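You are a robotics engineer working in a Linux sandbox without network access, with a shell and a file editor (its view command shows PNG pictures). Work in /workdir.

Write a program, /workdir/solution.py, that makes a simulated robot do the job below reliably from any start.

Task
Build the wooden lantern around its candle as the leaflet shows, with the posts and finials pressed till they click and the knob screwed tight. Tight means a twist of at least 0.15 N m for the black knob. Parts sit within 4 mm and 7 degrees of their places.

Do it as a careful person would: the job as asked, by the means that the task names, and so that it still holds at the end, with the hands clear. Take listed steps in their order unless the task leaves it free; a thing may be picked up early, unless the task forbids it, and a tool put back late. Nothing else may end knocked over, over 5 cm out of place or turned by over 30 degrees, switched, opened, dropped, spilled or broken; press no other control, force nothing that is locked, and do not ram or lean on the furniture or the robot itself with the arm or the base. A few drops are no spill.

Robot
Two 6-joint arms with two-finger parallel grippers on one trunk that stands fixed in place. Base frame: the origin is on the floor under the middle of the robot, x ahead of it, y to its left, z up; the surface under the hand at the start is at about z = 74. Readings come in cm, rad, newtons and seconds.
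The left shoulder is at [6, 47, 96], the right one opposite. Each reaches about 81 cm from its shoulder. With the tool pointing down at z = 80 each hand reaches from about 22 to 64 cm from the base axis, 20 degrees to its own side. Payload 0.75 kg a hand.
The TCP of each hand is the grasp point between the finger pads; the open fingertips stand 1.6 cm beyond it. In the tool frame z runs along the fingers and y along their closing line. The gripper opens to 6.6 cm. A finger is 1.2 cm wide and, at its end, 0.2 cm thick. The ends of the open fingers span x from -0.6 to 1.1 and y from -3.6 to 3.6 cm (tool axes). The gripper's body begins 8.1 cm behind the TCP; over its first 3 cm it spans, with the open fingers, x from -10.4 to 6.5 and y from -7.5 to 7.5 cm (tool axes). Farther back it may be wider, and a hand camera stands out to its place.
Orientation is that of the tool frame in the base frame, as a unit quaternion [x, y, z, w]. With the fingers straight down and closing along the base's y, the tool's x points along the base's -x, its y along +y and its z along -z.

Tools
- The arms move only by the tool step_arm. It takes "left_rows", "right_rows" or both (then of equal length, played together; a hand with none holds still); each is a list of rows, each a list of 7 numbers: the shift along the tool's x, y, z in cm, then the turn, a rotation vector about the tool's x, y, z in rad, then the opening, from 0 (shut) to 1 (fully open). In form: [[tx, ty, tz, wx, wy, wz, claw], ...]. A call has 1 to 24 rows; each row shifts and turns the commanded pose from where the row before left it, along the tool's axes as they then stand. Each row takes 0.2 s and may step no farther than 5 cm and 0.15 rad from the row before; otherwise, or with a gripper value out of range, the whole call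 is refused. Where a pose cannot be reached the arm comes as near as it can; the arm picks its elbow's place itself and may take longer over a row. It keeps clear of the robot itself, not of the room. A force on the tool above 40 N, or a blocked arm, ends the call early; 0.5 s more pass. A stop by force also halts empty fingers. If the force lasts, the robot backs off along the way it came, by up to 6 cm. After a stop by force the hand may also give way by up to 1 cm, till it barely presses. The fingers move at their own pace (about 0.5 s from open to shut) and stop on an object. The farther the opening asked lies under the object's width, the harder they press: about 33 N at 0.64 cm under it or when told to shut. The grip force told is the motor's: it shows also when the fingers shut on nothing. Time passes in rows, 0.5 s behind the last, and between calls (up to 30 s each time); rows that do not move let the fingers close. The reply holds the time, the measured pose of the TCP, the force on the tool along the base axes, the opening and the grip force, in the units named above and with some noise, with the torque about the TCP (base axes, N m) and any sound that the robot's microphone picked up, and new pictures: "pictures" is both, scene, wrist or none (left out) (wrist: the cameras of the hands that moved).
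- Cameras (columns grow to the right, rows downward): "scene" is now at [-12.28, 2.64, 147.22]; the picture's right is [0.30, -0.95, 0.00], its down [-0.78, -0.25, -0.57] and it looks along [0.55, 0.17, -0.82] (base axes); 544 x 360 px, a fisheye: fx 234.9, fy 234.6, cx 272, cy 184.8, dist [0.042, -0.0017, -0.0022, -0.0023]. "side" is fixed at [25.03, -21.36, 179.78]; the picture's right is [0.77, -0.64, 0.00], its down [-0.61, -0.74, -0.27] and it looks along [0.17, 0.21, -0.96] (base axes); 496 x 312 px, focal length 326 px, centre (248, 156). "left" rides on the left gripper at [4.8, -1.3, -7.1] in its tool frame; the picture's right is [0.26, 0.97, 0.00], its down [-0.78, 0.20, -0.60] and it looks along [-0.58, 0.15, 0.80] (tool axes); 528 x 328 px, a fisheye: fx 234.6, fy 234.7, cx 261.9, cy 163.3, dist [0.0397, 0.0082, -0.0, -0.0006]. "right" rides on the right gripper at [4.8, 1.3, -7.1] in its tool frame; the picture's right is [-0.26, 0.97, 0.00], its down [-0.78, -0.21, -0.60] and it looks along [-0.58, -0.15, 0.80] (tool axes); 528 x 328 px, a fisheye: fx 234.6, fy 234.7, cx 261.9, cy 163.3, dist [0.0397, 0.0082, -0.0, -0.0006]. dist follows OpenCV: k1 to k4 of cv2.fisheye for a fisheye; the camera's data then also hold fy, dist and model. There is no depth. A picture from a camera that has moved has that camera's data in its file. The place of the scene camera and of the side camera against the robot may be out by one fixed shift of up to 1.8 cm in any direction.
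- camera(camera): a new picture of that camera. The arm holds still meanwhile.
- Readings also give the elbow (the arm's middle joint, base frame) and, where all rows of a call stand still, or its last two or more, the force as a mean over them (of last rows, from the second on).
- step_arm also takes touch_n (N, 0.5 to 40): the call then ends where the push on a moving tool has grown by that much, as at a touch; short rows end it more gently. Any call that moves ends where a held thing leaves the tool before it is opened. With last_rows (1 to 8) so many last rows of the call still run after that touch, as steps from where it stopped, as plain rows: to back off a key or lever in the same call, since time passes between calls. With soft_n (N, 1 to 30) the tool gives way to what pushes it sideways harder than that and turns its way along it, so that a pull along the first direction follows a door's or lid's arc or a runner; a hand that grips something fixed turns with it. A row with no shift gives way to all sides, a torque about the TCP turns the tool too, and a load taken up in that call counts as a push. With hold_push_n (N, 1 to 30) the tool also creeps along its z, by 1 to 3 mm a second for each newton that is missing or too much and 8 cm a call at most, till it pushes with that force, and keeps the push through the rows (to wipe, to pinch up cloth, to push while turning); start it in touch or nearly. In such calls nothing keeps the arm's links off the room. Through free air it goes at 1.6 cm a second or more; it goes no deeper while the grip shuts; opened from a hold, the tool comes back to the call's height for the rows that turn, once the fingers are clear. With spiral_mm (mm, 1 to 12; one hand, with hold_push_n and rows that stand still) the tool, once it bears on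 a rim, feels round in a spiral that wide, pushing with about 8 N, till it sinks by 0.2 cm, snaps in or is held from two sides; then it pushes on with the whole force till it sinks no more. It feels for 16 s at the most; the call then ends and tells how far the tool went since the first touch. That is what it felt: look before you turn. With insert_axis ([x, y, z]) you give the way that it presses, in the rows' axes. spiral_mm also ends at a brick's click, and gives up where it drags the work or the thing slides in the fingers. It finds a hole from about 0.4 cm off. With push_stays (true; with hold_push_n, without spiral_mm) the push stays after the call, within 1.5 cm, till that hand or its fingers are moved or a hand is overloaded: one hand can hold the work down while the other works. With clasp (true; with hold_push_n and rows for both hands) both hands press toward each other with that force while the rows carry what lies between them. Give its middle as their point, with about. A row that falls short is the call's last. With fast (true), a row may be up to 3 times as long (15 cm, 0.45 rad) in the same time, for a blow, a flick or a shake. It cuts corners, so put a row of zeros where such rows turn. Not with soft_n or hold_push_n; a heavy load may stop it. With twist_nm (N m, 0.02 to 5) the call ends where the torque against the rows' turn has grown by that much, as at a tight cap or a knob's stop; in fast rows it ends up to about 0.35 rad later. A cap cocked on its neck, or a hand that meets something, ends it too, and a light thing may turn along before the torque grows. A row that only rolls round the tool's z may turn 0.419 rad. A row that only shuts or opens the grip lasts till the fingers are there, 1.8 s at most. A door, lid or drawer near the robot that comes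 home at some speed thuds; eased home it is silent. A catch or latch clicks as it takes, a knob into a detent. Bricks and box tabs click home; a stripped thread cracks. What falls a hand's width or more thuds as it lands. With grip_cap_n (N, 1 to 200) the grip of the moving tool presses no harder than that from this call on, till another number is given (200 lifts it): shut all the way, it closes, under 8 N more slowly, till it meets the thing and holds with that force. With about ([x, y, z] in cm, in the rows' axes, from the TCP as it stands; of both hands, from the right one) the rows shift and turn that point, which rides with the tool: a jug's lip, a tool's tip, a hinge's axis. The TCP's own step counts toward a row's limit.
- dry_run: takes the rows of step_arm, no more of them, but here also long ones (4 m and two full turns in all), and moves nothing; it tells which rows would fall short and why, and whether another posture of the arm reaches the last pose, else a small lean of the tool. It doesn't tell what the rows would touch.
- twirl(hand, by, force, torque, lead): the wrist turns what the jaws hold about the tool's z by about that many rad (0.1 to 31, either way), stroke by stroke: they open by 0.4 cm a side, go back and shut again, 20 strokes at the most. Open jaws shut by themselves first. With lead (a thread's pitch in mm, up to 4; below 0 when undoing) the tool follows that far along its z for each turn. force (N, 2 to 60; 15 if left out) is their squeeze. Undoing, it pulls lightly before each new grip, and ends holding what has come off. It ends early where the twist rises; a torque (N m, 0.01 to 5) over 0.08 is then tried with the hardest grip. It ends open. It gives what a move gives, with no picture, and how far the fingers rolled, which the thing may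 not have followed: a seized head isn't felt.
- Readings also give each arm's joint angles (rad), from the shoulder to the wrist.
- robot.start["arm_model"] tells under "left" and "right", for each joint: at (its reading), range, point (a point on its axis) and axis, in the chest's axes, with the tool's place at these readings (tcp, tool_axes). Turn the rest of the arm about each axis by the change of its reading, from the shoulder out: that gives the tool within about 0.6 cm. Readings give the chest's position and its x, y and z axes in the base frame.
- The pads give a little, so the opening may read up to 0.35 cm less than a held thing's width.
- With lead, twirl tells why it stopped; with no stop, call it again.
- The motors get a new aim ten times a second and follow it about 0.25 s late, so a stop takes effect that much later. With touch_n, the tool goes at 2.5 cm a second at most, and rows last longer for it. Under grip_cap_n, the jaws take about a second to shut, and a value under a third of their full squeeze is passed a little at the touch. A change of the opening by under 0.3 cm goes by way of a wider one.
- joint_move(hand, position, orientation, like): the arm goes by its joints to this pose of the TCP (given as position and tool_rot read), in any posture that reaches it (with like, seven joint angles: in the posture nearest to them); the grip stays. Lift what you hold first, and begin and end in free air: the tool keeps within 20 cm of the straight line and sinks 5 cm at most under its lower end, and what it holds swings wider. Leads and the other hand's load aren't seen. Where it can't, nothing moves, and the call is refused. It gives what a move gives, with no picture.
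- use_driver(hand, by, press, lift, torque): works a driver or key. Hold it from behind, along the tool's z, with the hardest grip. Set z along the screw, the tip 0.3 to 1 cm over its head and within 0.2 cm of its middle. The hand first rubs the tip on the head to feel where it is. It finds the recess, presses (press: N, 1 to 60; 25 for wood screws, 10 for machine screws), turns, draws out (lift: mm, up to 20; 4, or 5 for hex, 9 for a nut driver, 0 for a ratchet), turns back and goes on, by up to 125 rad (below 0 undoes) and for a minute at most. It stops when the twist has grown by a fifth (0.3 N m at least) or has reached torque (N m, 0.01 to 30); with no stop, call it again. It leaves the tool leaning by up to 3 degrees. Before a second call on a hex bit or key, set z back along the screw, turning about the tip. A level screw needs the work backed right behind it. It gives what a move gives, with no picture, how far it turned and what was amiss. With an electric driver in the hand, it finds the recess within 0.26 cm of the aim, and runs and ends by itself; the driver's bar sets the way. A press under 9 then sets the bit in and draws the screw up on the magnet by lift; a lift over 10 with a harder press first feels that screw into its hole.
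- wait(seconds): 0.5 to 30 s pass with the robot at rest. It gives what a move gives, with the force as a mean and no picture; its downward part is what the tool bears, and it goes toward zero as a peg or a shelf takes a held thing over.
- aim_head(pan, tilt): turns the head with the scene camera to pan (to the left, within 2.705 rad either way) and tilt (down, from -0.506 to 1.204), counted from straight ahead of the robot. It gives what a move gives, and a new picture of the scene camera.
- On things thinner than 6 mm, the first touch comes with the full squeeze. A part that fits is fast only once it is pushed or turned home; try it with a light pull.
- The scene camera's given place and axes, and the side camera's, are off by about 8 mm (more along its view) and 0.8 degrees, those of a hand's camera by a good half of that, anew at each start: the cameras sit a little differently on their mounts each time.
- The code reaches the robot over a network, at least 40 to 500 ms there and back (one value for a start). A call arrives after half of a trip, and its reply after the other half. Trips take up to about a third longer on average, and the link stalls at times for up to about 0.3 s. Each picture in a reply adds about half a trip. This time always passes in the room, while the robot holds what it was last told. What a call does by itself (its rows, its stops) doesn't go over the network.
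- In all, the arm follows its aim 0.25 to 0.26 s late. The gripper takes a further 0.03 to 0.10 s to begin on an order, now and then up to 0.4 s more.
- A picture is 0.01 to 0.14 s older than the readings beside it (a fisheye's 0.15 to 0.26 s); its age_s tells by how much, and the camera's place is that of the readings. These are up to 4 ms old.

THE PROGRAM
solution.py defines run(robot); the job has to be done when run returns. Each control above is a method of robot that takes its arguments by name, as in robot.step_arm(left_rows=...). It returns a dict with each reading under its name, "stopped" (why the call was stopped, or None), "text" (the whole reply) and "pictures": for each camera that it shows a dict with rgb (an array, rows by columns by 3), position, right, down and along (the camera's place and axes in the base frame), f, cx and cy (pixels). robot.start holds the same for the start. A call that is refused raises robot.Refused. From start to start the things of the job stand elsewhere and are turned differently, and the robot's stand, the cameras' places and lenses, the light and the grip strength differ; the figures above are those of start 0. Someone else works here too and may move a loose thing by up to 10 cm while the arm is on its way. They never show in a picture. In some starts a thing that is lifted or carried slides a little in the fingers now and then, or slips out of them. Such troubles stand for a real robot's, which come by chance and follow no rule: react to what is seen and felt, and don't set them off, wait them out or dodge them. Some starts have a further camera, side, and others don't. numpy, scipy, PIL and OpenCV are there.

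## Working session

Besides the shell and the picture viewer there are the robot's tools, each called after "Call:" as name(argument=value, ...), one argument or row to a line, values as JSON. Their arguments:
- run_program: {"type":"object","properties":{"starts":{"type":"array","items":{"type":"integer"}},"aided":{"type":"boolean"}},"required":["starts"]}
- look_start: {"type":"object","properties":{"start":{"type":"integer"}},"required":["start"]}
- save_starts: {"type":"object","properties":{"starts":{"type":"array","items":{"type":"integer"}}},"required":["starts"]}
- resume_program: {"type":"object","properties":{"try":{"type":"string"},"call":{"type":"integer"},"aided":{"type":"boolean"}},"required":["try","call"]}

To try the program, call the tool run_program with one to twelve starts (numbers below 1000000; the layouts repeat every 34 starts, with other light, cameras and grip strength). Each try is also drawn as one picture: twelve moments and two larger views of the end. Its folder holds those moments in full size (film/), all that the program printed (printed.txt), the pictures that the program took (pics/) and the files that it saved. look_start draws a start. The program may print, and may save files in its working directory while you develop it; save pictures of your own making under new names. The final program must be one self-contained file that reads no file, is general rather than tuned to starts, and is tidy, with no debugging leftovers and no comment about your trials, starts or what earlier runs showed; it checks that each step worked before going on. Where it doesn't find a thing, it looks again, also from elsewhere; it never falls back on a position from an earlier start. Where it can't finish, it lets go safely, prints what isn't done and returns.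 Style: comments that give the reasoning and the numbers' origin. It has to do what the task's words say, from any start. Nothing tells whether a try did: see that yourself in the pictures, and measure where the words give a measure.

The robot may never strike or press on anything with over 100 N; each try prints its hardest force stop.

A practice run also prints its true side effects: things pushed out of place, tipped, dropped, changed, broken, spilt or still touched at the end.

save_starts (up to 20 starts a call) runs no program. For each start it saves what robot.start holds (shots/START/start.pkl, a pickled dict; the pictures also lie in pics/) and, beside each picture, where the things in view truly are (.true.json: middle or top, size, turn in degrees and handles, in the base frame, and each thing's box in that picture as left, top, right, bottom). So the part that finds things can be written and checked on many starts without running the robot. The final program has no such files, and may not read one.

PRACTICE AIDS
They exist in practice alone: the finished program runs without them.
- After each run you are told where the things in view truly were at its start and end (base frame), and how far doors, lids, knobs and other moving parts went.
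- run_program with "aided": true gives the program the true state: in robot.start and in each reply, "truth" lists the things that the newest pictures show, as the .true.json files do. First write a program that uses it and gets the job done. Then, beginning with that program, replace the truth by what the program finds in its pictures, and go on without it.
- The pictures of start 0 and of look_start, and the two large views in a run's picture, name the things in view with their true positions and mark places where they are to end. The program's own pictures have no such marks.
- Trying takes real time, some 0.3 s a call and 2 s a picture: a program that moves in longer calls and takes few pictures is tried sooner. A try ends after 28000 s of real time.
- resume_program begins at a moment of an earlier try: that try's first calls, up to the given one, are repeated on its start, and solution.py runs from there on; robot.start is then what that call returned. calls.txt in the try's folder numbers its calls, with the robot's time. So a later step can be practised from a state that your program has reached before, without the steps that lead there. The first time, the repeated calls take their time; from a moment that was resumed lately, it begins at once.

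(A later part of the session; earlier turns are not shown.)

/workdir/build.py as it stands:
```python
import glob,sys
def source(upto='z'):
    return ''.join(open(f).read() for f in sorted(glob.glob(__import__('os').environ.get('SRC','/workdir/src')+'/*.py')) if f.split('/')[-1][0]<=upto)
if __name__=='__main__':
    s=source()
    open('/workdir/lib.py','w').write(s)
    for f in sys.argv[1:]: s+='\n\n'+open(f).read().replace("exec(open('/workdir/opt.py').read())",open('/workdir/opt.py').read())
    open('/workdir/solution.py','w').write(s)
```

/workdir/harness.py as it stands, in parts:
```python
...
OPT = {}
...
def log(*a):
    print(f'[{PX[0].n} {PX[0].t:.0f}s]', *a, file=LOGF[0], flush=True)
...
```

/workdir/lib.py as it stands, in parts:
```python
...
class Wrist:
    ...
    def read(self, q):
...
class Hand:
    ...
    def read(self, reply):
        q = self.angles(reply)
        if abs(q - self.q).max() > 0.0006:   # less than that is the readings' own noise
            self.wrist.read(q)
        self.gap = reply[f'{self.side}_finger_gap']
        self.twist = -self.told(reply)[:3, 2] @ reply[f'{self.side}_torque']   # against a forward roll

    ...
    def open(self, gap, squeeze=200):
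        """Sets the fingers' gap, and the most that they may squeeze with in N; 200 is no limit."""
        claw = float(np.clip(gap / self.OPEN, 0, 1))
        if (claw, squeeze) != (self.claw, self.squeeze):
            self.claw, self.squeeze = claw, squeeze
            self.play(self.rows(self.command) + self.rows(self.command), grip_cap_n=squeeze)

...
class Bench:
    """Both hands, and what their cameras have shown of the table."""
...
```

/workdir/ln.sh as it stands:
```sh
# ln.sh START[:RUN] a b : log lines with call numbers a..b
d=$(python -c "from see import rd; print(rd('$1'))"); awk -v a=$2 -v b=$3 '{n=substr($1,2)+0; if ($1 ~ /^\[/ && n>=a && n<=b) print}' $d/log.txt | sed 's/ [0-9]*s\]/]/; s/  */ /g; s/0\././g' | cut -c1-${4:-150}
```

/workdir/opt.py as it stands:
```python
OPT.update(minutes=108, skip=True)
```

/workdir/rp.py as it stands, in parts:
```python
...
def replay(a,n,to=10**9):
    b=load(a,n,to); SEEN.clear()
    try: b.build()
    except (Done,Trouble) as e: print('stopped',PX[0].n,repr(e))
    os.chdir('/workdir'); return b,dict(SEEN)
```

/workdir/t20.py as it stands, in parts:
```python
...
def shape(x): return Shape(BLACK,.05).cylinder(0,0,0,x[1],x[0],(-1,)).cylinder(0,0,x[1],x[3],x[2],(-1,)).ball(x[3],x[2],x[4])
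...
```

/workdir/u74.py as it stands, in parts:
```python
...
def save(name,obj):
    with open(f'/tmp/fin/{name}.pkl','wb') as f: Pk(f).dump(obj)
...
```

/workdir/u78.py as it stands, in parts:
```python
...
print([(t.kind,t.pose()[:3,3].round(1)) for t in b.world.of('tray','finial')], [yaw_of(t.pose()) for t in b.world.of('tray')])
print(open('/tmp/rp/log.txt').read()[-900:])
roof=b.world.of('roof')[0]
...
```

```bash
cd /workdir && sh ln.sh 124 346 448 110; python u61.py 026 post
```

```text
[346] ===== post cpu 84 min 19
[346] plan post left cost .0 tilt .0 open 3.4 lean .00 [56.32 34.59 74.55] -> [39.34 13.28 74.89] q [ .74 1.23
[353] look l .80 post .62/58 off [ -.1 -.32 -11.02]
[356] look l .82 post .63/69 off [-.06 -.01 -8.13]
[358] look l .85 post .83/44 off [-.02 .14 -.01]
[359] shut 1.94 200
[361] trace post .79 -114,5,1,-4,-26,1
[361] look l .86 post .75/19 in -119,2,-28
[363] look l .89 post .80/20 miss -13,11,331/-10,19,-7 in -109,10,-9
[364] look r .83 post .64/37 miss -13,13,331/-14,32,5 in -109,10,4
[365] hover 0 miss 37,24,301/-6,-3,-1 aim 39,40
[366] sink .70 up -.07 miss 25,46,204/2,5,-1
[367] sink .70 up .00 miss 32,48,142/1,5,0
[368] sink .70 up .44 miss 48,33,116/-4,0,-2
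[369] sink -1.04 up -.24 miss 35,43,152/-1,3,-2
[369] felt [. . .]
[370] hover 0 miss 8,25,125/5,4,0 aim 0,0
[371] hover 1 miss 14,7,132/-1,1,0 aim 0,0
[372] hover 2 miss 6,-11,142/-3,-7,2 aim 0,0
[373] look l .86 post .75/19 miss -5,-8,130/1,14,-5 in -96,18,26
[374] look r .83 post .65/39 miss 1,-5,122/2,9,3 in -103,25,21
[375] sink .36 up .22 miss -16,-9,97/2,16,2
[376] look l .88 post .85/19 miss -11,-4,95/6,14,-7 in -107,28,20
[377] look r .83 post .62/41 miss -12,-5,97/4,19,-3 in -106,26,25
[378] hover 3 miss 1,11,121/-1,1,5 aim 6,2
[379] look l .87 post .79/19 miss 5,13,119/2,-3,2 in -111,27,21
[380] look r .84 post .61/40 miss 4,12,117/2,-3,-2 in -109,29,21
[381] sink .51 up .18 miss 2,3,93/2,-3,-3
[382] look l .87 post .85/19 miss 2,3,91/0,4,-6 in -105,33,28
[383] look r .84 post .64/41 miss 5,4,90/2,-1,-6 in -108,33,24
[384] sink .70 up .86 miss 33,-24,90/-9,-10,-5
[385] look l .87 post .75/19 miss 11,-20,87/-5,18,-2 in -88,35,52
[386] trace post .53 1,18,-1,-22,-8,1
[386] look r .82 post .50/41 miss 19,-18,83/-2,6,-2 in -96,39,40
[387] hover 0 miss -18,-11,145/0,0,3 aim 0,0
[388] hover 1 miss -2,-4,128/-2,-2,-2 aim 0,0
[389] look l .86 post .68/21 miss -2,0,126/2,1,2 in -94,39,43
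[390] look r .84 post .74/41 miss -1,0,125/2,0,0 in -95,40,43
[391] sink .52 up .09 miss 0,11,84/3,2,1
[392] sink .70 up .72 miss 36,-4,79/-5,-8,3
[393] look l .86 post .72/21 miss 16,0,78/4,17,7 in -78,42,67
[394] trace post .60 3,0,0,0,4,1
[394] look r .83 post .57/41 miss 10,-3,75/2,25,-7 in -72,45,75
[395] hover 0 miss 31,14,139/-2,-1,4 aim 0,0
[396] hover 1 miss -15,-8,140/1,0,0 aim 0,0
[397] hover 2 miss 2,-2,130/1,4,1 aim 0,0
[398] look l .84 post .77/21 miss 4,-2,126/2,4,4 in -72,45,76
[399] look r .84 post .67/42 miss 3,-2,125/1,6,1 in -70,46,78
[400] sink .49 up -.00 miss -8,-6,75/2,8,1
[401] sink .70 up .65 miss 33,-23,73/-8,-5,1
[402] trace post .80 -53,10,6,-13,15,1
[402] look l .84 post .83/28 miss 81,-2,71/16,19,3 in -119,52,100
[403] trace post .50 83,0,-6,-1,15,1
[403] look r .83 post .50/43 miss -8,-5,66/13,44,5 in -30,50,125
[404] hover 0 miss -10,-13,130/3,-1,-1 aim 0,0
[405] hover 1 miss -2,8,123/3,4,1 aim 0,0
[406] trace post .76 -76,-8,8,10,-14,-1
[406] look l .83 post .79/27 miss 81,4,123/-5,-15,3 in -113,57,106
[407] trace post .63 92,5,-3,-7,39,1
[407] look r .83 post .66/43 miss -9,8,113/3,17,4 in -22,55,138
[408] hover 2 miss -12,-7,134/-2,-1,-4 aim 0,0
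[409] trace post .75 -32,-10,0,10,-36,-2
[409] look l .86 post .74/22 miss 21,-18,140/-14,-34,-1 in -55,55,105
[410] trace post .64 -16,-30,0,38,-28,-5
[410] look r .83 post .59/41 miss 10,-22,136/-18,-19,-5 in -44,57,121
[411] hover 3 miss 1,7,129/-1,3,-2 aim 0,0
[412] look l .84 post .69/22 miss 4,12,128/0,1,-1 in -45,56,119
[413] look r .84 post .64/43 miss 0,11,127/-1,5,-2 in -42,58,123
[414] sink .53 up .03 miss 6,7,79/0,5,4
[415] sink .70 up .56 miss 25,-8,63/-5,-2,2
[416] sink .52 up 1.04 miss 73,-18,61/-15,-14,4
[417] look l .87 post .65/22 miss 64,-12,59/-5,-1,5 in -33,58,135
[418] trace post .54 64,29,0,-35,79,6
[418] look r .85 post .55/46 miss -7,13,50/28,81,-10 in 37,55,217
[422] look l .84 post .47/56 
[423] look r .78 post .10/75 
[423] left post miss -3,-5,-5/-1,-9,32
[423] X new Trouble('the post has not clicked') < step add
[423] ===== post cpu 120 min 24
[423] plan post left cost .0 tilt .0 open 3.4 lean .00 [39.25 13.19 74.84] -> [39.28 13.24 74.89] q [ .58 1.51
[426] look l .80 post .34/52 off [ . .07 -1.86]
[429] look l .80 post .38/64 off [ .04 .13 -8.09]
[431] look l .78 post .25/40 off [ .31 .17 -.52]
[433] look l .78 post .25/40 off [ .14 .16 -.5 ]
[435] look l .78 post .23/39 off [-.02 .2 -.52]
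[436] shut 1.92 200
[437] trace post .56 -139,0,0,-2,-53,0
[437] look l .81 post .52/15 miss -142,-27,-6/-10,38,53 in -137,0,-47
[438] trace post .79 54,-8,9,10,74,2
[438] look r .87 post .79/33 miss -90,-17,-15/2,-32,44 in -84,9,23
[439] sink .01 up .52 miss -91,-22,-14/2,-32,43
[440] press 4 z 83.65 gap 1.91
[441] press 9 z 83.66 gap 1.91
[442] press 15 z 83.67 gap 1.91
[443] trace post .60 -8,4,-1,-7,-18,0
[443] look l .83 post .58/16 miss -107,1,-12/28,-5,54 in -96,5,-2
[444] look r .87 post .79/33 miss -109,1,-13/32,-9,44 in -97,6,2
[447] ===== post cpu 128 min 25
[447] plan post left cost .1 tilt .2 open 3.4 lean .00 [61.49 34.66 74.54] -> [29.31 13.16 74.9 ] q [ .78 1.15
06
  192 +225 r:t1.0 g1.9 h s.7/.04 s.7/.05 s.7/.47 s-1.1/.05 f[...] h h h s.5/.41 h s.6/.46 h s.5/.46 h s.6/.45 h s.5/.45 h s.5/.45 h s.5/.48 h h s.5/.34 h s.5/.30 h s.6/.36 h s.6/.31 h s.6/.32 h h s.6/.31 h s.6/.29 h s.6/.29 h s.6/.46 h s.6/.49 h s.6/.37 h s.6/
  417 +55 r:t1.0 g1.89 h s.7/.07 s.7/.06 s.7/.28 s.7/.92 s-1.5/-.09 f[...] h h h s.5/.21 h h s.5/.28 h h s.5/.13 s.7/.11 <SNAP> s.5/.37
  472 +32 l:t.5 g1.92 h s.7/.46 s-1.1/.25 f[.72.1.28] h h h s.6/-.12 s.7/.16 s.5/.06 P4 <SNAP> P9
  504 +39 l:t.7 g1.9 h s.7/-.25 s.7/.10 s-.7/.02 f[.26-..3] h h h s.6/-.01 s.7/-.03 s.5/.09 <SNAP> P4
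  543 +216 l:t.9 g1.9 h s.7/-.24 s.7/-.11 s.7/.38 s-1.0/-.11 f[...] h h s.6/.38 h h s.6/.34 h h s.6/.42 h h s.6/.40 h s.5/.47 h h s.6/.46 h s.5/.32 h s.6/.37 h s.6/.37 h h s.6/.26 h s.6/.36 h s.5/.32 h s.6/.37 h s.5/.39 h s.6/.27 h s.5/.37 h s.6/.38 h h s.6/.3
  759 +86 l:t.9 g1.88 h s.7/-.37 s.7/-.14 s.7/.40 s-1.0/-.07 f[...] h h h s.6/.39 h s.6/.24 h h s.5/.28 h h s.6/.32 h s.6/.31 h s.5/.24 h s.6/.37 h s.5/-.12 s.7/-.04 <SNAP> s.5/.35
24
  254 +50 l:t.1 g1.92 h s.7/-.05 s.7/.12 s.7/.47 s-1.1/.25 f[...] h s.7/.44 h h h s.6/.42 h s.6/.10 <SNAP> s.7/.08
  304 +42 l:t.0 g1.92 h s.7/-.12 s.7/.03 s.7/.55 s-1.1/-.05 f[...] h h h h h s.5/-.03 s.7/.14 <SNAP> s.5/.55
  346 +77 l:t.0 g1.94 h s.7/-.07 s.7/.00 s.7/.44 s-1.0/-.24 f[...] h h h s.4/.22 h s.5/.18 s.7/.86 h h s.5/.09 s.7/.72 h h h s.5/-.00 s.7/.65 h h h h s.5/.03 s.7/.56 s.5/1.04 X
  423 +24 l:t.0 g1.92 s.0/.52 P4 P9 P15
  447 +45 l:t.2 g1.94 h s.7/-.04 s.7/-.04 s.7/.57 s-1.2/-.01 f[...] h h h h h s.6/-.13 <SNAP> s.7/.04
26
  192 +39 l:t.2 g1.91 h s.7/.04 s.7/-.06 s.7/.56 s-1.2/-.06 f[...] h h h h s.6/-.03 s.7/.12 <SNAP> s.5/.54
  231 +54 l:t.0 g1.88 h s.7/.03 s.7/-.00 s.7/.54 s-1.1/.09 f[...] h s.7/.48 h s.6/.39 h s.5/.33 h s.6/.34 h s.6/.01 s.7/.13 <SNAP> s.5/.48
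  285 +34 l:t.0 g1.91 h s.7/.00 s.7/.01 s.7/.46 s-1.1/-.37 f[...] h s.7/.06 s.7/.08 <SNAP> s.5/.47
  319 +33 l:t.2 g1.91 h s.7/-.05 s.7/-.09 s.7/.55 s-1.1/-.32 f[...] h h s.6/.03 <SNAP> s.7/.07
27
  195 +37 l:t.5 g1.89 h s.7/.01 s-.6/.39 f[.49-.01.88] h h h s.6/.11 s.7/.20 s.5/.08 P4 <SNAP> P9
  232 +73 l:t.2 g1.91 h s.7/-.03 s.7/-.04 s.7/.50 s-1.1/-.15 f[...] h h h h h h s.5/.24 h s.5/.43 h s.5/.50 h s.5/.54 h h s.5/.49 h s.6/-.03 <SNAP> s.7/-.00
  305 +45 l:t.3 g1.92 h s.7/.34 s.7/1.00 s-1.6/-.39 f[.37.1.24] h h h s.5/.37 h s.5/.36 h s.5/-.04 s.7/.09 <SNAP> s.5/.48
  350 +37 l:t.5 g1.9 h s.7/-.25 s.7/-.02 s.7/.40 s-1.0/-.14 f[...] h h h s.6/-.07 s.7/.10 <SNAP> s.5/.51
28
  166 +39 l:t.5 g1.92 h s.7/-.25 s.7/-.15 s.7/.46 s-1.1/.15 f[...] h h h h s.5/-.12 <SNAP> s.7/-.02
  205 +39 l:t.3 g1.91 h s.7/.09 s.7/.05 s.7/.50 s-1.1/-.13 f[...] h h h h s.6/-.14 s.7/.10 <SNAP> s.5/.47
  244 +47 l:t.2 g1.93 h s.7/.04 s.7/.01 s.7/.53 s-1.1/-.41 f[...] h h h h h s.5/.44 h s.5/.05 s.7/.12 <SNAP> s.5/.50
  291 +47 l:t.4 g1.9 h s.7/.09 s.7/.05 s.7/.28 s.7/.96 s-1.6/.11 f[...] h h h s.6/.22 h s.6/.03 s.7/.05 <SNAP> s.5/.36
29
  175 +49 l:t.2 g1.92 h s.7/.04 s-.6/.24 f[.21-.1.02] h h h h h s.5/.04 s.7/.10 s.5/.59 P4 P9 P15 X
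  224 +13 l:t.2 g.0 X
  237 +34 l:t.2 g1.94 h s.7/-.22 s.7/-.06 s.7/.50 s-1.1/-.13 f[...] h h h h s.6/.06 s.7/.05 <SNAP> s.5/.43
  271 +41 l:t.1 g1.94 h s.7/-.01 s.7/.10 s.7/.54 s-1.1/.14 f[...] h h h h s.5/-.01 s.7/.10 <SNAP> s.5/.52
  312 +173 l:t.2 g1.93 h s.7/1.05 s-1.6/-.45 f[.37-.022.01] h h h s.6/.51 h h s.6/.69 h s.5/.71 h s.4/.57 h h h h h s.4/.41 h h h h h h h s.5/.40 h h s.6/.45 h s.6/.49 h s.5/.50 h s.6/.51 h s.5/.52 h s.6/.54 h h s.5/.55 h s.5/.49 h s.5/.44 X h s.7/.06 s.7/.04 
  485 +120 l:t.3 g1.91 h s.7/.57 s-1.2/-.10 f[.49.061.47] h s.5/.17 s.7/.82 h h s.6/.03 s.7/.69 h s.7/.01 s.7/.66 h h h h s.6/.39 h h h h s.5/.18 h s.5/.25 h h s.5/.28 h h s.6/.23 h s.5/.18 h s.4/.06 s.7/.72 P4 P9 P15 X
  605 +35 l:t.0 g1.92 h s.7/-.36 s.7/-.15 s.7/-.10 s.7/-.10 s-.5/.18 f[...] s.7/-.01 s.2/.22 P4 P9 P15 X
  640 +59 l:t.0 g2.06 h s.7/-.12 s-.5/.54 f[.08.01.88] h h h h h s.5/.21 h h h s.6/.04 s.7/.12 s.5/.07 P4 P9 P15 <THUD, THUD, THUD> X
  699 +17 l:t.0 g.01 X
  716 +4 X
  720 +0 X
  720 +0 X
  720 +0 X
  720 +0 X
  720 +0 X
  720 +2 X
30
  230 +36 l:t.3 g1.95 h s.7/-.03 s.7/.11 s.7/.48 s-1.1/-.00 f[...] h h h s.6/.07 s.7/.11 <SNAP> s.5/.47
  266 +163 l:t.0 g1.9 h s.7/.07 s.7/.09 s.7/.48 s-1.1/-.08 f[...] h s.7/.40 h s.6/.18 h s.6/.24 h h h h h s.5/.26 h s.5/.23 h s.6/.26 h s.6/.20 h h h h s.5/.30 h s.6/.33 h h X h s.7/.09 s.7/.16 s.7/.60 s-1.2/.06 f[...] h h h s.6/.49 h s.6/.57 h h s.6/.46 h s.5
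  429 +35 l:t.0 g1.92 h s.7/.10 s.7/.06 s.7/.58 s-1.2/.21 f[...] h h h s.6/-.00 <SNAP> s.7/.13
  464 +34 l:t.1 g1.93 h s.7/-.01 s.7/.09 s.7/.44 s-1.0/.01 f[...] h h s.6/.08 s.7/.11 <SNAP> s.5/.38
  498 +36 l:t.3 g1.92 h s.7/.02 s.7/.03 s.7/.46 s-1.1/.11 f[...] h h s.6/-.11 s.7/.09 <SNAP> s.5/.49
31
  227 +34 l:t.2 g1.92 h s.7/-.04 s.7/.55 s-1.1/-.16 f[.16-.04.85] h h s.5/.14 s.7/.19 <SNAP> s.5/.35
  261 +36 l:t.0 g1.9 h s.7/-.32 s.7/-.10 s.7/.59 s-1.2/-.14 f[...] h h h h s.6/-.10 <SNAP> s.7/.04
  297 +46 l:t.1 g1.9 h s.7/-.21 s.7/-.00 s.7/.55 s-1.1/-.24 f[...] h h h h h h s.5/.02 s.7/.10 <SNAP> s.5/.50
  343 +36 l:t.2 g1.93 h s.7/.02 s.7/.02 s.7/.55 s-1.1/-.15 f[...] h h s.6/.01 <SNAP> s.7/.04
32
  130 +29 l:t.3 g1.9 h s.7/-.12 s.7/-.05 s.7/.62 s-1.2/.03 f[.07-..21] h s.7/.06 s.7/.05 <SNAP> s.5/.42
  159 +36 l:t.1 g1.93 h s.7/.00 s.7/.06 s.7/.59 s-1.2/.22 f[...] h h h s.5/.03 <SNAP> s.7/-.00
  195 +53 l:t.0 g1.92 h s.7/.12 s.7/.79 s-1.4/.06 f[.01-.011.08] h h h s.6/.32 h h s.6/.37 h s.6/.50 h s.6/.02 <SNAP> s.7/.12
  248 +65 l:t.1 g1.9 h s.7/-.24 s.7/-.02 s.7/.65 s-1.2/-.21 f[.03-..24] h h h h s.6/.42 h s.6/.31 h h s.6/.55 h s.5/.16 s.7/.13 <SNAP> s.5/.57
33
  186 +39 l:t.7 g1.91 h s.7/.01 s-.6/.64 f[.67-..75] h h h h s.6/-.12 s.7/.06 s.5/.57 P4 P9 P15 X
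  225 +19 r:t.2 g1.92 <SNAP> s.7/.52
  244 +54 l:t.4 g1.9 h s.7/-.01 s.7/-.07 s.7/.47 s-1.1/-.13 f[...] h h h h h s.6/.38 h h s.5/-.02 s.7/.10 <SNAP> s.5/.45
  298 +36 l:t.5 g1.92 h s.7/-.24 s.7/-.13 s.7/.54 s-1.1/.11 f[...] h h s.5/-.05 s.7/.08 <SNAP> s.5/.46
  334 +43 l:t.6 g1.92 H! s.7/1.46 s-2.1/-.27 f[.77-.092.3] h h h h h h s.6/-.06 s.7/.17 <SNAP> s.5/.46
43
  214 +30 l:t.5 g1.91 h s.7/-.21 s.7/.09 s-.7/.06 f[.19.01.34] h s.6/.01 s.7/-.04 <SNAP> s.5/.33
  244 +71 l:t.3 g1.9 h s.7/-.59 s.7/.08 s-.7/.29 f[.12-..37] h h s.6/.18 s.7/.77 h h h s.6/.39 h s.6/.36 h h s.5/.47 h s.5/-.11 s.7/.13 <SNAP> s.5/.52
  315 +45 l:t.4 g1.91 h s.7/-.01 s.7/.10 s.7/.52 s-1.1/-.14 f[...] h h h s.5/.47 h s.5/-.02 s.7/.11 <SNAP> s.5/.43
  360 +40 l:t.6 g1.93 h s.7/.07 s-.7/.11 f[.61..9] h h h s.6/.06 s.7/.08 s.5/.04 P4 <SNAP> P9
47
  198 +32 l:t.2 g1.92 h s.7/-.04 s.7/.05 s.7/.54 s-1.1/.04 f[...] h h s.6/.03 s.7/.07 <SNAP> s.5/.51
  230 +35 l:t.0 g1.93 h s.7/-.19 s.7/.00 s.7/.54 s-1.1/.06 f[...] h s.7/-.04 s.7/.08 <SNAP> s.5/.51
  265 +32 l:t.0 g1.93 h s.7/.03 s.7/-.04 s.7/.60 s-1.2/-.03 f[-.-..2] h h s.6/.11 s.7/.03 <SNAP> s.6/.47
  297 +40 l:t.2 g1.91 h s.7/.09 s.7/-.01 s.7/.58 s-1.2/-.06 f[...] h h h h h s.5/.08 <SNAP> s.7/.08
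```

```bash
cd /workdir && rm -f v/a.png; python see.py s124 358 361 363 364 386 423 --cols=2 --sc=1.5
```

```text
(no output)
```

View /workdir/v/a.png

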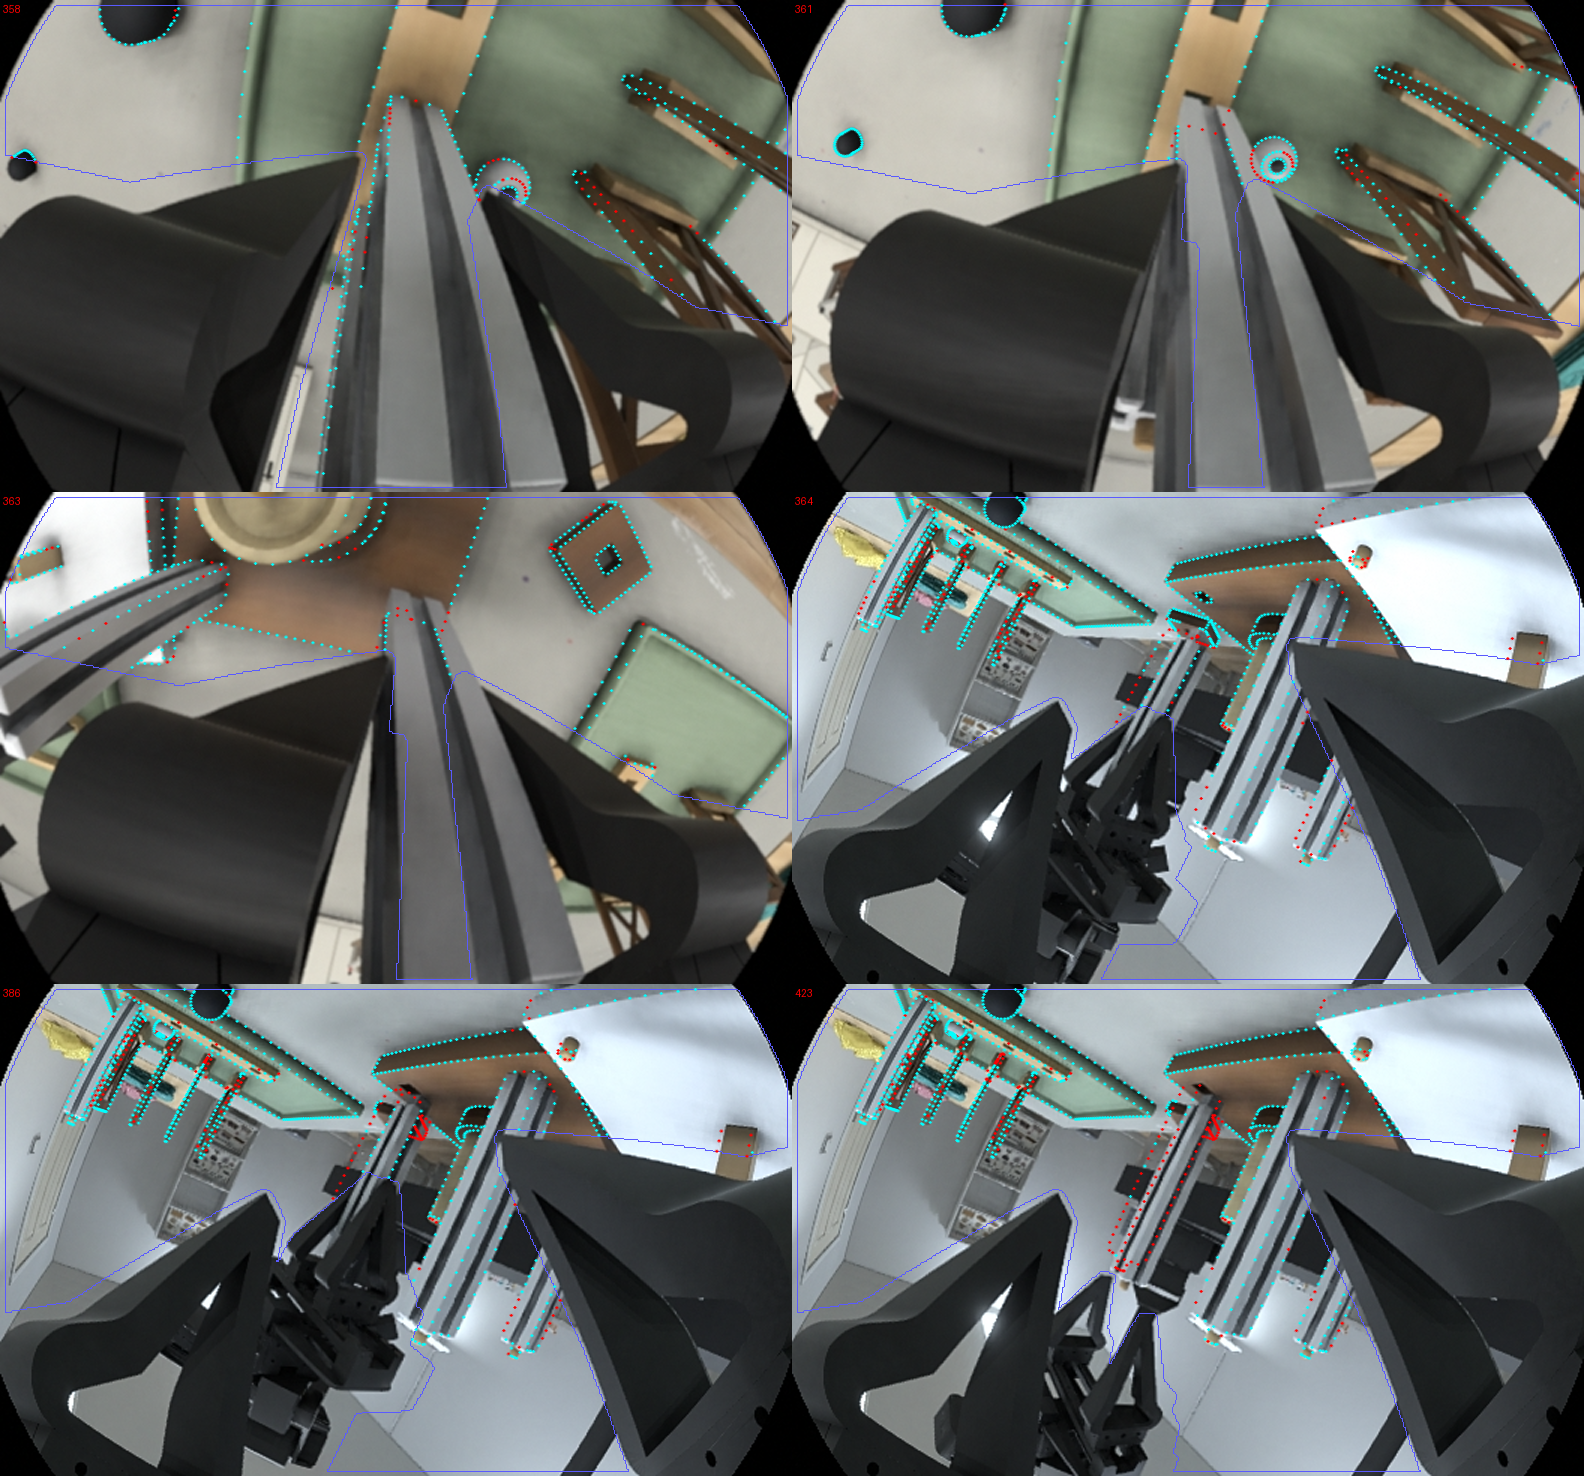

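```bash
cd /workdir && python u61.py 023 post | cut -c1-130 | awk '{print $1,$2,$3}' | tr '\n' ' '; echo; for r in 023 026; do echo $r; grep -h "look . .* post .* in " runs/${r}_start*/log.txt | awk '{split($7,a,"/"); k=(a[2]<30)?"lo":"hi"; n[k]++; s[k]+=a[1]; w[k]+=a[2]} END{for(k in n) print k,n[k],s[k]/n[k],w[k]/n[k]}'; grep -h "trace post" runs/${r}_start*/log.txt | wc -l; done; diff /tmp/src_run023/c_vision.py /tmp/src_before_lying/c_vision.py;  diff /tmp/src_run023/b_shapes.py /tmp/src_before_lying/b_shapes.py
```

```text
80   204 +35 l:t.2 239 +32 l:t.0 271 +33 l:t.1 304 +54 l:t.3 81   178 +44 l:t.3 222 +36 l:t.2 258 +34 l:t.0 292 +36 l:t.2 82   241 +60 l:t.3 301 +42 l:t.1 343 +36 l:t.1 379 +36 l:t.3 83   207 +34 l:t.4 241 +36 l:t.2 277 +35 l:t.3 312 +33 l:t.5 84   138 +33 l:t.2 171 +32 l:t.0 203 +40 l:t.0 243 +37 l:t.2 85   185 +39 l:t.3 224 +41 l:t.1 265 +36 l:t.1 301 +33 l:t.2 86   137 +33 l:t.2 170 +31 l:t.0 201 +33 l:t.0 234 +50 l:t.1 87   223 +38 l:t.5 261 +57 l:t.3 318 +39 l:t.3 357 +33 l:t.5 88   206 +32 l:t.8 238 +42 l:t.4 280 +35 l:t.4 315 +43 l:t.5 89   155 +38 l:t.2 193 +35 l:t.0 228 +35 l:t.0 263 +33 l:t.0 90   195 +36 l:t.2 231 +39 l:t.0 270 +35 l:t.0 305 +32 l:t.2 91   196 +29 l:t.2 225 +34 l:t.0 259 +30 l:t.0 289 +34 l:t.1 
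023
hi 334 0.818832 35.9341
lo 94 0.848723 24.7766
19
026
hi 979 0.763871 42.8907
lo 120 0.802583 24.3583
203
102a103,107
>         if thing.kind != 'fingers':   # very near, the error of the camera's place is too large
>             keep &= norm(points - eye) > 7
>         view = own_eye - edges[:, :3]
>         rim = ((view * edges[:, 6:9]).sum(1) > 0) != ((view * edges[:, 9:12]).sum(1) > 0)
>         keep &= rim | (thing.kind != 'finial')   # black on black shows no edge
110,112c115
<         self.edges = edges[keep]
<         view = own_eye - self.edges[:, :3]
<         self.rim = ((view * self.edges[:, 6:9]).sum(1) > 0) != ((view * self.edges[:, 9:12]).sum(1) > 0)
---
>         self.edges, self.rim = edges[keep], rim[keep]
206c206,207
<     return [np.array([(x, side * (gap / 2 + y), z) for x in (back, front) for y in (0, thick)])
---
>     """The corners of each section; the inner face recedes a little from the tip on."""
>     return [np.array([(x, side * (gap / 2 + y), z) for x in (back, front) for y in (0.065 * (TIP[2] - z), thick)])
```

```bash
cd /workdir && sh ln.sh 106 192 250 110; sh ln.sh 129 175 224 110
```

```text
[192] look l .90 cand .96/39 
[192] left candle miss 4,0,-5/-2,3,0
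[192] ===== post cpu 66 min 11
[192] plan post right cost 6.6 tilt 1.0 open 3.4 lean .00 [48.63 8.84 74.54] -> [ 44.49 -14.21 74.88] q [ 1.09
[197] look r .81 post .96/72 off [ -.34 -.19 -11.27]
[200] look r .84 post .63/70 off [-.14 .11 -7.85]
[202] look r .80 post .71/73 off [ .14 -.16 .03] LOW pane .00/19
[204] look r .84 post .79/71 off [ .05 .14 -. ]
[205] shut 1.9 200
[207] look r .80 post .77/55 in 15,-26,28 LOW pane .00/17
[209] look r .83 post .80/54 miss -4,-3,352/1,5,-5 in 25,-40,36
[210] trace post .76 -39,5,74,-3,-68,6
[210] look l .86 post .75/63 miss 11,81,343/76,-6,-2 in -11,38,-38
[211] hover 0 miss 31,-50,273/-2,-1,-3 aim 27,-47
[212] sink .70 up .04 miss 30,-44,215/0,0,-3
[213] sink .70 up .05 miss 30,-45,145/0,-3,-1
[214] sink .70 up .47 miss 35,-35,117/9,-1,-6
[215] sink -1.07 up .05 miss 30,-44,182/3,-2,-3
[215] felt [. . .]
[216] hover 0 miss 11,-6,148/-3,-4,-5 aim 0,0
[217] look r .87 post .93/55 miss 15,-35,146/-27,-8,-11 in 1,21,-16
[218] look l .87 post .75/65 miss 20,-25,146/-23,-9,-7 in -3,27,-21
[219] hover 1 miss 6,-6,129/0,0,3 aim 0,0
[220] look r .88 post .95/55 miss 5,-10,131/-3,1,1 in -2,24,-18
[221] look l .87 post .77/64 miss 6,-8,132/-2,1,3 in -3,24,-18
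[222] hover 2 miss 3,7,130/2,2,-3 aim 0,0
[223] look r .87 post .91/55 miss 2,5,130/1,2,-4 in -2,23,-17
[224] look l .85 post .68/65 miss 3,6,130/1,2,-3 in -3,23,-17
[225] sink .54 up .41 miss 5,11,116/11,2,-2
[226] look r .89 post .96/55 miss -1,2,120/4,4,-8 in -1,15,-10
[227] look l .85 post .66/66 miss 2,7,120/7,3,-3 in -2,18,-13
[228] hover 3 miss -8,-7,124/1,2,3 aim -1,-3
[229] look r .89 post .97/55 miss -11,-19,127/-7,4,-2 in -1,10,-5
[230] look l .86 post .68/65 miss -7,-11,126/-2,2,3 in -2,15,-10
[231] sink .57 up .46 miss -1,2,121/9,5,-3
[232] look r .87 post .98/55 miss -10,-10,125/-4,10,-9 in 2,3,4
[233] look l .85 post .64/65 miss -6,-4,124/0,9,-4 in 0,6,1
[234] hover 4 miss -4,12,129/1,-1,6 aim 5,1
[235] look r .89 post .97/57 miss 2,1,130/-3,-1,-3 in 0,3,4
[236] look l .86 post .63/66 miss 6,9,127/2,-2,5 in 0,7,0
[237] sink .53 up .46 miss 3,18,122/13,6,1
[238] look r .88 post .98/56 miss -13,8,123/0,11,-4 in 5,-2,13
[239] look l .86 post .60/65 miss -10,13,123/4,10,1 in 3,1,9
[240] hover 5 miss 3,-4,122/3,2,2 aim 2,-6
[241] look r .89 post .97/57 miss 3,-8,124/0,2,-3 in 4,-1,11
[242] look l .86 post .64/66 miss 7,0,123/5,1,2 in 2,3,7
[243] sink .55 up .45 miss 11,11,120/16,7,-6
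[244] look r .86 post .93/57 miss 6,-1,122/6,11,-13 in 7,-4,18
[245] look l .86 post .71/65 miss 10,5,122/8,10,-7 in 5,-2,15
[246] hover 6 miss 3,-7,125/-1,0,7 aim -2,-3
[247] look r .89 post .98/57 miss -2,-15,124/-5,1,0 in 8,-5,19
[248] look l .85 post .67/66 miss 2,-8,123/-1,-1,5 in 5,-1,15
[249] sink .52 up .45 miss 3,8,120/11,3,-3
[250] look r .87 post .95/58 miss 3,-2,122/4,5,-7 in 8,-7,22
[175] look l .91 cand .96/42 
[175] left candle miss -4,3,-1/-3,3,0
[175] ===== post cpu 70 min 10
[175] plan post left cost .1 tilt .2 open 3.4 lean .00 [46.08 27.75 74.53] -> [39.72 2.15 74.91] q [ .43 1.8 .
[178] look l .77 post .75/77 off [ .1 .09 -1.85]
[181] look l .74 post .65/84 off [ .01 .05 -8.09]
[183] look l .73 post .86/56 off [-.02 .04 .04]
[184] shut 1.92 200
[186] look l .74 post .65/42 in -3,-1,-8
[188] look l .86 post .77/43 miss -8,1,344/-3,11,5 in -1,-2,-4
[189] look r .87 post .74/38 miss -11,1,346/-3,14,3 in 0,-3,-1
[190] hover 0 miss 20,-32,241/7,6,1 aim 30,-45
[191] sink .70 up .04 miss 24,-57,214/-1,-1,0
[192] sink -.64 up .24 miss 24,-55,299/-4,-5,-4
[192] felt [ .21 -. 1.02]
[193] hover 0 miss -2,-4,151/-2,-5,-2 aim 0,0
[194] look l .84 post .60/49 miss -13,-11,151/-4,6,2 in 10,-6,10
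[195] trace post .78 -5,36,1,-41,-8,9
[195] look r .88 post .67/41 miss -11,28,159/41,2,-4 in 13,-14,16
[196] hover 1 miss -2,-10,148/-6,3,-1 aim 0,0
[197] trace post .62 -5,-36,2,41,-9,-9
[197] look l .87 post .62/48 miss -11,-47,148/-50,13,5 in 15,-14,17
[198] look r .86 post .67/41 miss -8,-47,149/-50,10,4 in 12,-14,14
[199] hover 2 miss 0,-12,144/-4,-2,-1 aim 0,0
[200] look l .85 post .64/48 miss 0,-10,143/-3,-3,-1 in 12,-13,13
[201] look r .87 post .62/41 miss 2,-10,142/-3,-5,-1 in 11,-12,11
[202] hover 3 miss 2,-12,138/-4,1,-1 aim 0,0
[203] look l .86 post .63/47 miss 3,-13,138/-4,1,-1 in 11,-12,12
[204] look r .86 post .62/41 miss 3,-13,137/-4,1,-1 in 10,-12,12
[205] hover 4 miss -2,1,131/-2,3,0 aim 0,0
[206] look l .85 post .62/48 miss -2,1,130/-1,3,0 in 10,-11,12
[207] look r .87 post .72/42 miss -2,1,129/-2,2,0 in 10,-10,11
[208] sink .53 up .04 miss 11,9,79/0,3,1
[209] sink .70 up .10 miss 16,5,16/-1,1,-3
[210] sink .51 up .59 miss 26,-4,14/-2,-7,5
[211] press 4 z 84.38 gap 1.91
[212] press 9 z 84.37 gap 1.91
[213] press 15 z 84.21 gap 1.91
[214] look l .85 post .66/43 miss 25,-6,-5/2,-8,2 in 15,-9,17
[215] look r .88 post .70/37 miss 26,-6,-5/2,-10,2 in 13,-9,15
[219] trace base .57 -1,-1,0,-1,1,0
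[219] look l .77 post .00/75 
[220] trace base .59 2,-4,1,2,-1,0
[220] look r .77 post .07/75 
[221] trace base .58 -1,-1,0,-1,1,0
[221] look l .78 post .02/74 
[222] trace base .58 1,-7,1,2,0,1
[222] look r .78 post .05/69 
[222] X new Missing('the post is not where it was') < step add carry_out transfer put confirm
[224] ===== post cpu 94 min 13
[224] plan post left cost .1 tilt .2 open 3.4 lean .00 [39.78 2.33 74.93] -> [39.75 2.14 74.92] q [ .79 1.12 .
```

```bash
cd /workdir && export OMP_NUM_THREADS=1 OPENBLAS_NUM_THREADS=1 && cat >> rp.py <<'EOF'
def panel(p,things=None,box=None,sc=3,gamma=.8,label=''):
    im=(255*(p.rgb/255.)**gamma).astype(np.uint8)
    pts=[(s.spots,s.hit&(abs(((s.found-s.spots)*s.across).sum(1))<1.1) if hasattr(s,'found') and len(s.found)==len(s.spots) else np.zeros(s.count,bool)) for t,s in p.sights.items() if (things is None or t in things) and s.count and hasattr(s,'spots')]
    if box is None:
        a=np.vstack([x for x,_ in pts]); c=(a.min(0)+a.max(0))/2; h=max((a.max(0)-a.min(0)).max()/2+15,40); box=[*(c-h),*(c+h)]; sc=500/(2*h)
    x0,y0,x1,y1=box; M=np.array([[sc,0,(0.5-x0)*sc-.5],[0,sc,(0.5-y0)*sc-.5]]); size=(int((x1-x0)*sc+.5),int((y1-y0)*sc+.5))
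    im=cv2.warpAffine(im,M,size,flags=cv2.INTER_CUBIC); fr=cv2.warpAffine(p.free,M,size,flags=cv2.INTER_NEAREST)
    cv2.drawContours(im,cv2.findContours(fr,cv2.RETR_LIST,cv2.CHAIN_APPROX_NONE)[0],-1,(90,90,255),1)
    for s,g in pts:
        for q,ok in zip(s@M[:,:2].T+M[:,2],g): cv2.circle(im,tuple(np.round(q*16).astype(int).tolist()),28,(0,255,255) if ok else (255,0,0),-1,cv2.LINE_AA,4)
    cv2.putText(im,str(label),(4,16),0,.55,(255,255,0),2); return im
def show(ims,cols=3):
    h,w=max(i.shape[0] for i in ims),max(i.shape[1] for i in ims); ims=[np.pad(i,((0,h-i.shape[0]),(0,w-i.shape[1]),(0,0))) for i in ims]
    ims+=[ims[0]*0]*(-len(ims)%cols); Image.fromarray(np.vstack([np.hstack(ims[k:k+cols]) for k in range(0,len(ims),cols)])).save('/workdir/v/a.png')
EOF
cat > u79.py <<'EOF'
from rp import *
Bench.slips=lambda s:()
ims=[]
for a,cp,to,ns in (('124',346,365,(361,363,364)),('129',175,190,(186,188,189))):
    b,S=replay(a,cp,to); part=OPT['focus']
    for n in ns: ims.append(panel(S[n],[part],label='%s %d %.2f'%(a,n,S[n].sights[part].share)))
    print(open('/tmp/rp/log.txt').read()[-400:])
show(ims)
EOF
rm -f v/a.png; python u79.py
```

```text
stopped 365 Done('end')
-11.02]
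[356 728s] look l 0.82 post 0.63/69 off [-0.06 -0.01 -8.13]
[358 733s] look l 0.85 post 0.83/44 off [-0.02  0.14 -0.01]
[359 735s] shut 1.94 200
[361 737s] look l 0.86 post 0.57/28  in -1,1,-4
[363 744s] look l 0.89 post 0.72/28 miss -121,2,336/-19,29,-6 in -1,8,1
[364 744s] look r 0.85 post 0.94/34 miss -122,2,343/-20,32,-5 in 0,1,4
[365 748s] hover 0 miss -73,13,310/-11,-3,-11 aim 39,40

stopped 190 Done('end')
 0.09 -10.85]
[181 376s] look l 0.74 post 0.65/84 off [ 0.01  0.05 -8.09]
[183 380s] look l 0.73 post 0.86/56 off [-0.02  0.04  0.04]
[184 381s] shut 1.92 200
[186 384s] look l 0.74 post 0.65/42  in -3,-1,-8
[188 389s] look l 0.86 post 0.77/43 miss -8,1,344/-3,11,5 in -1,-2,-4
[189 389s] look r 0.87 post 0.74/38 miss -11,1,346/-3,14,3 in 0,-3,-1
[190 392s] hover 0 miss 20,-32,241/7,6,1 aim 30,-45
```

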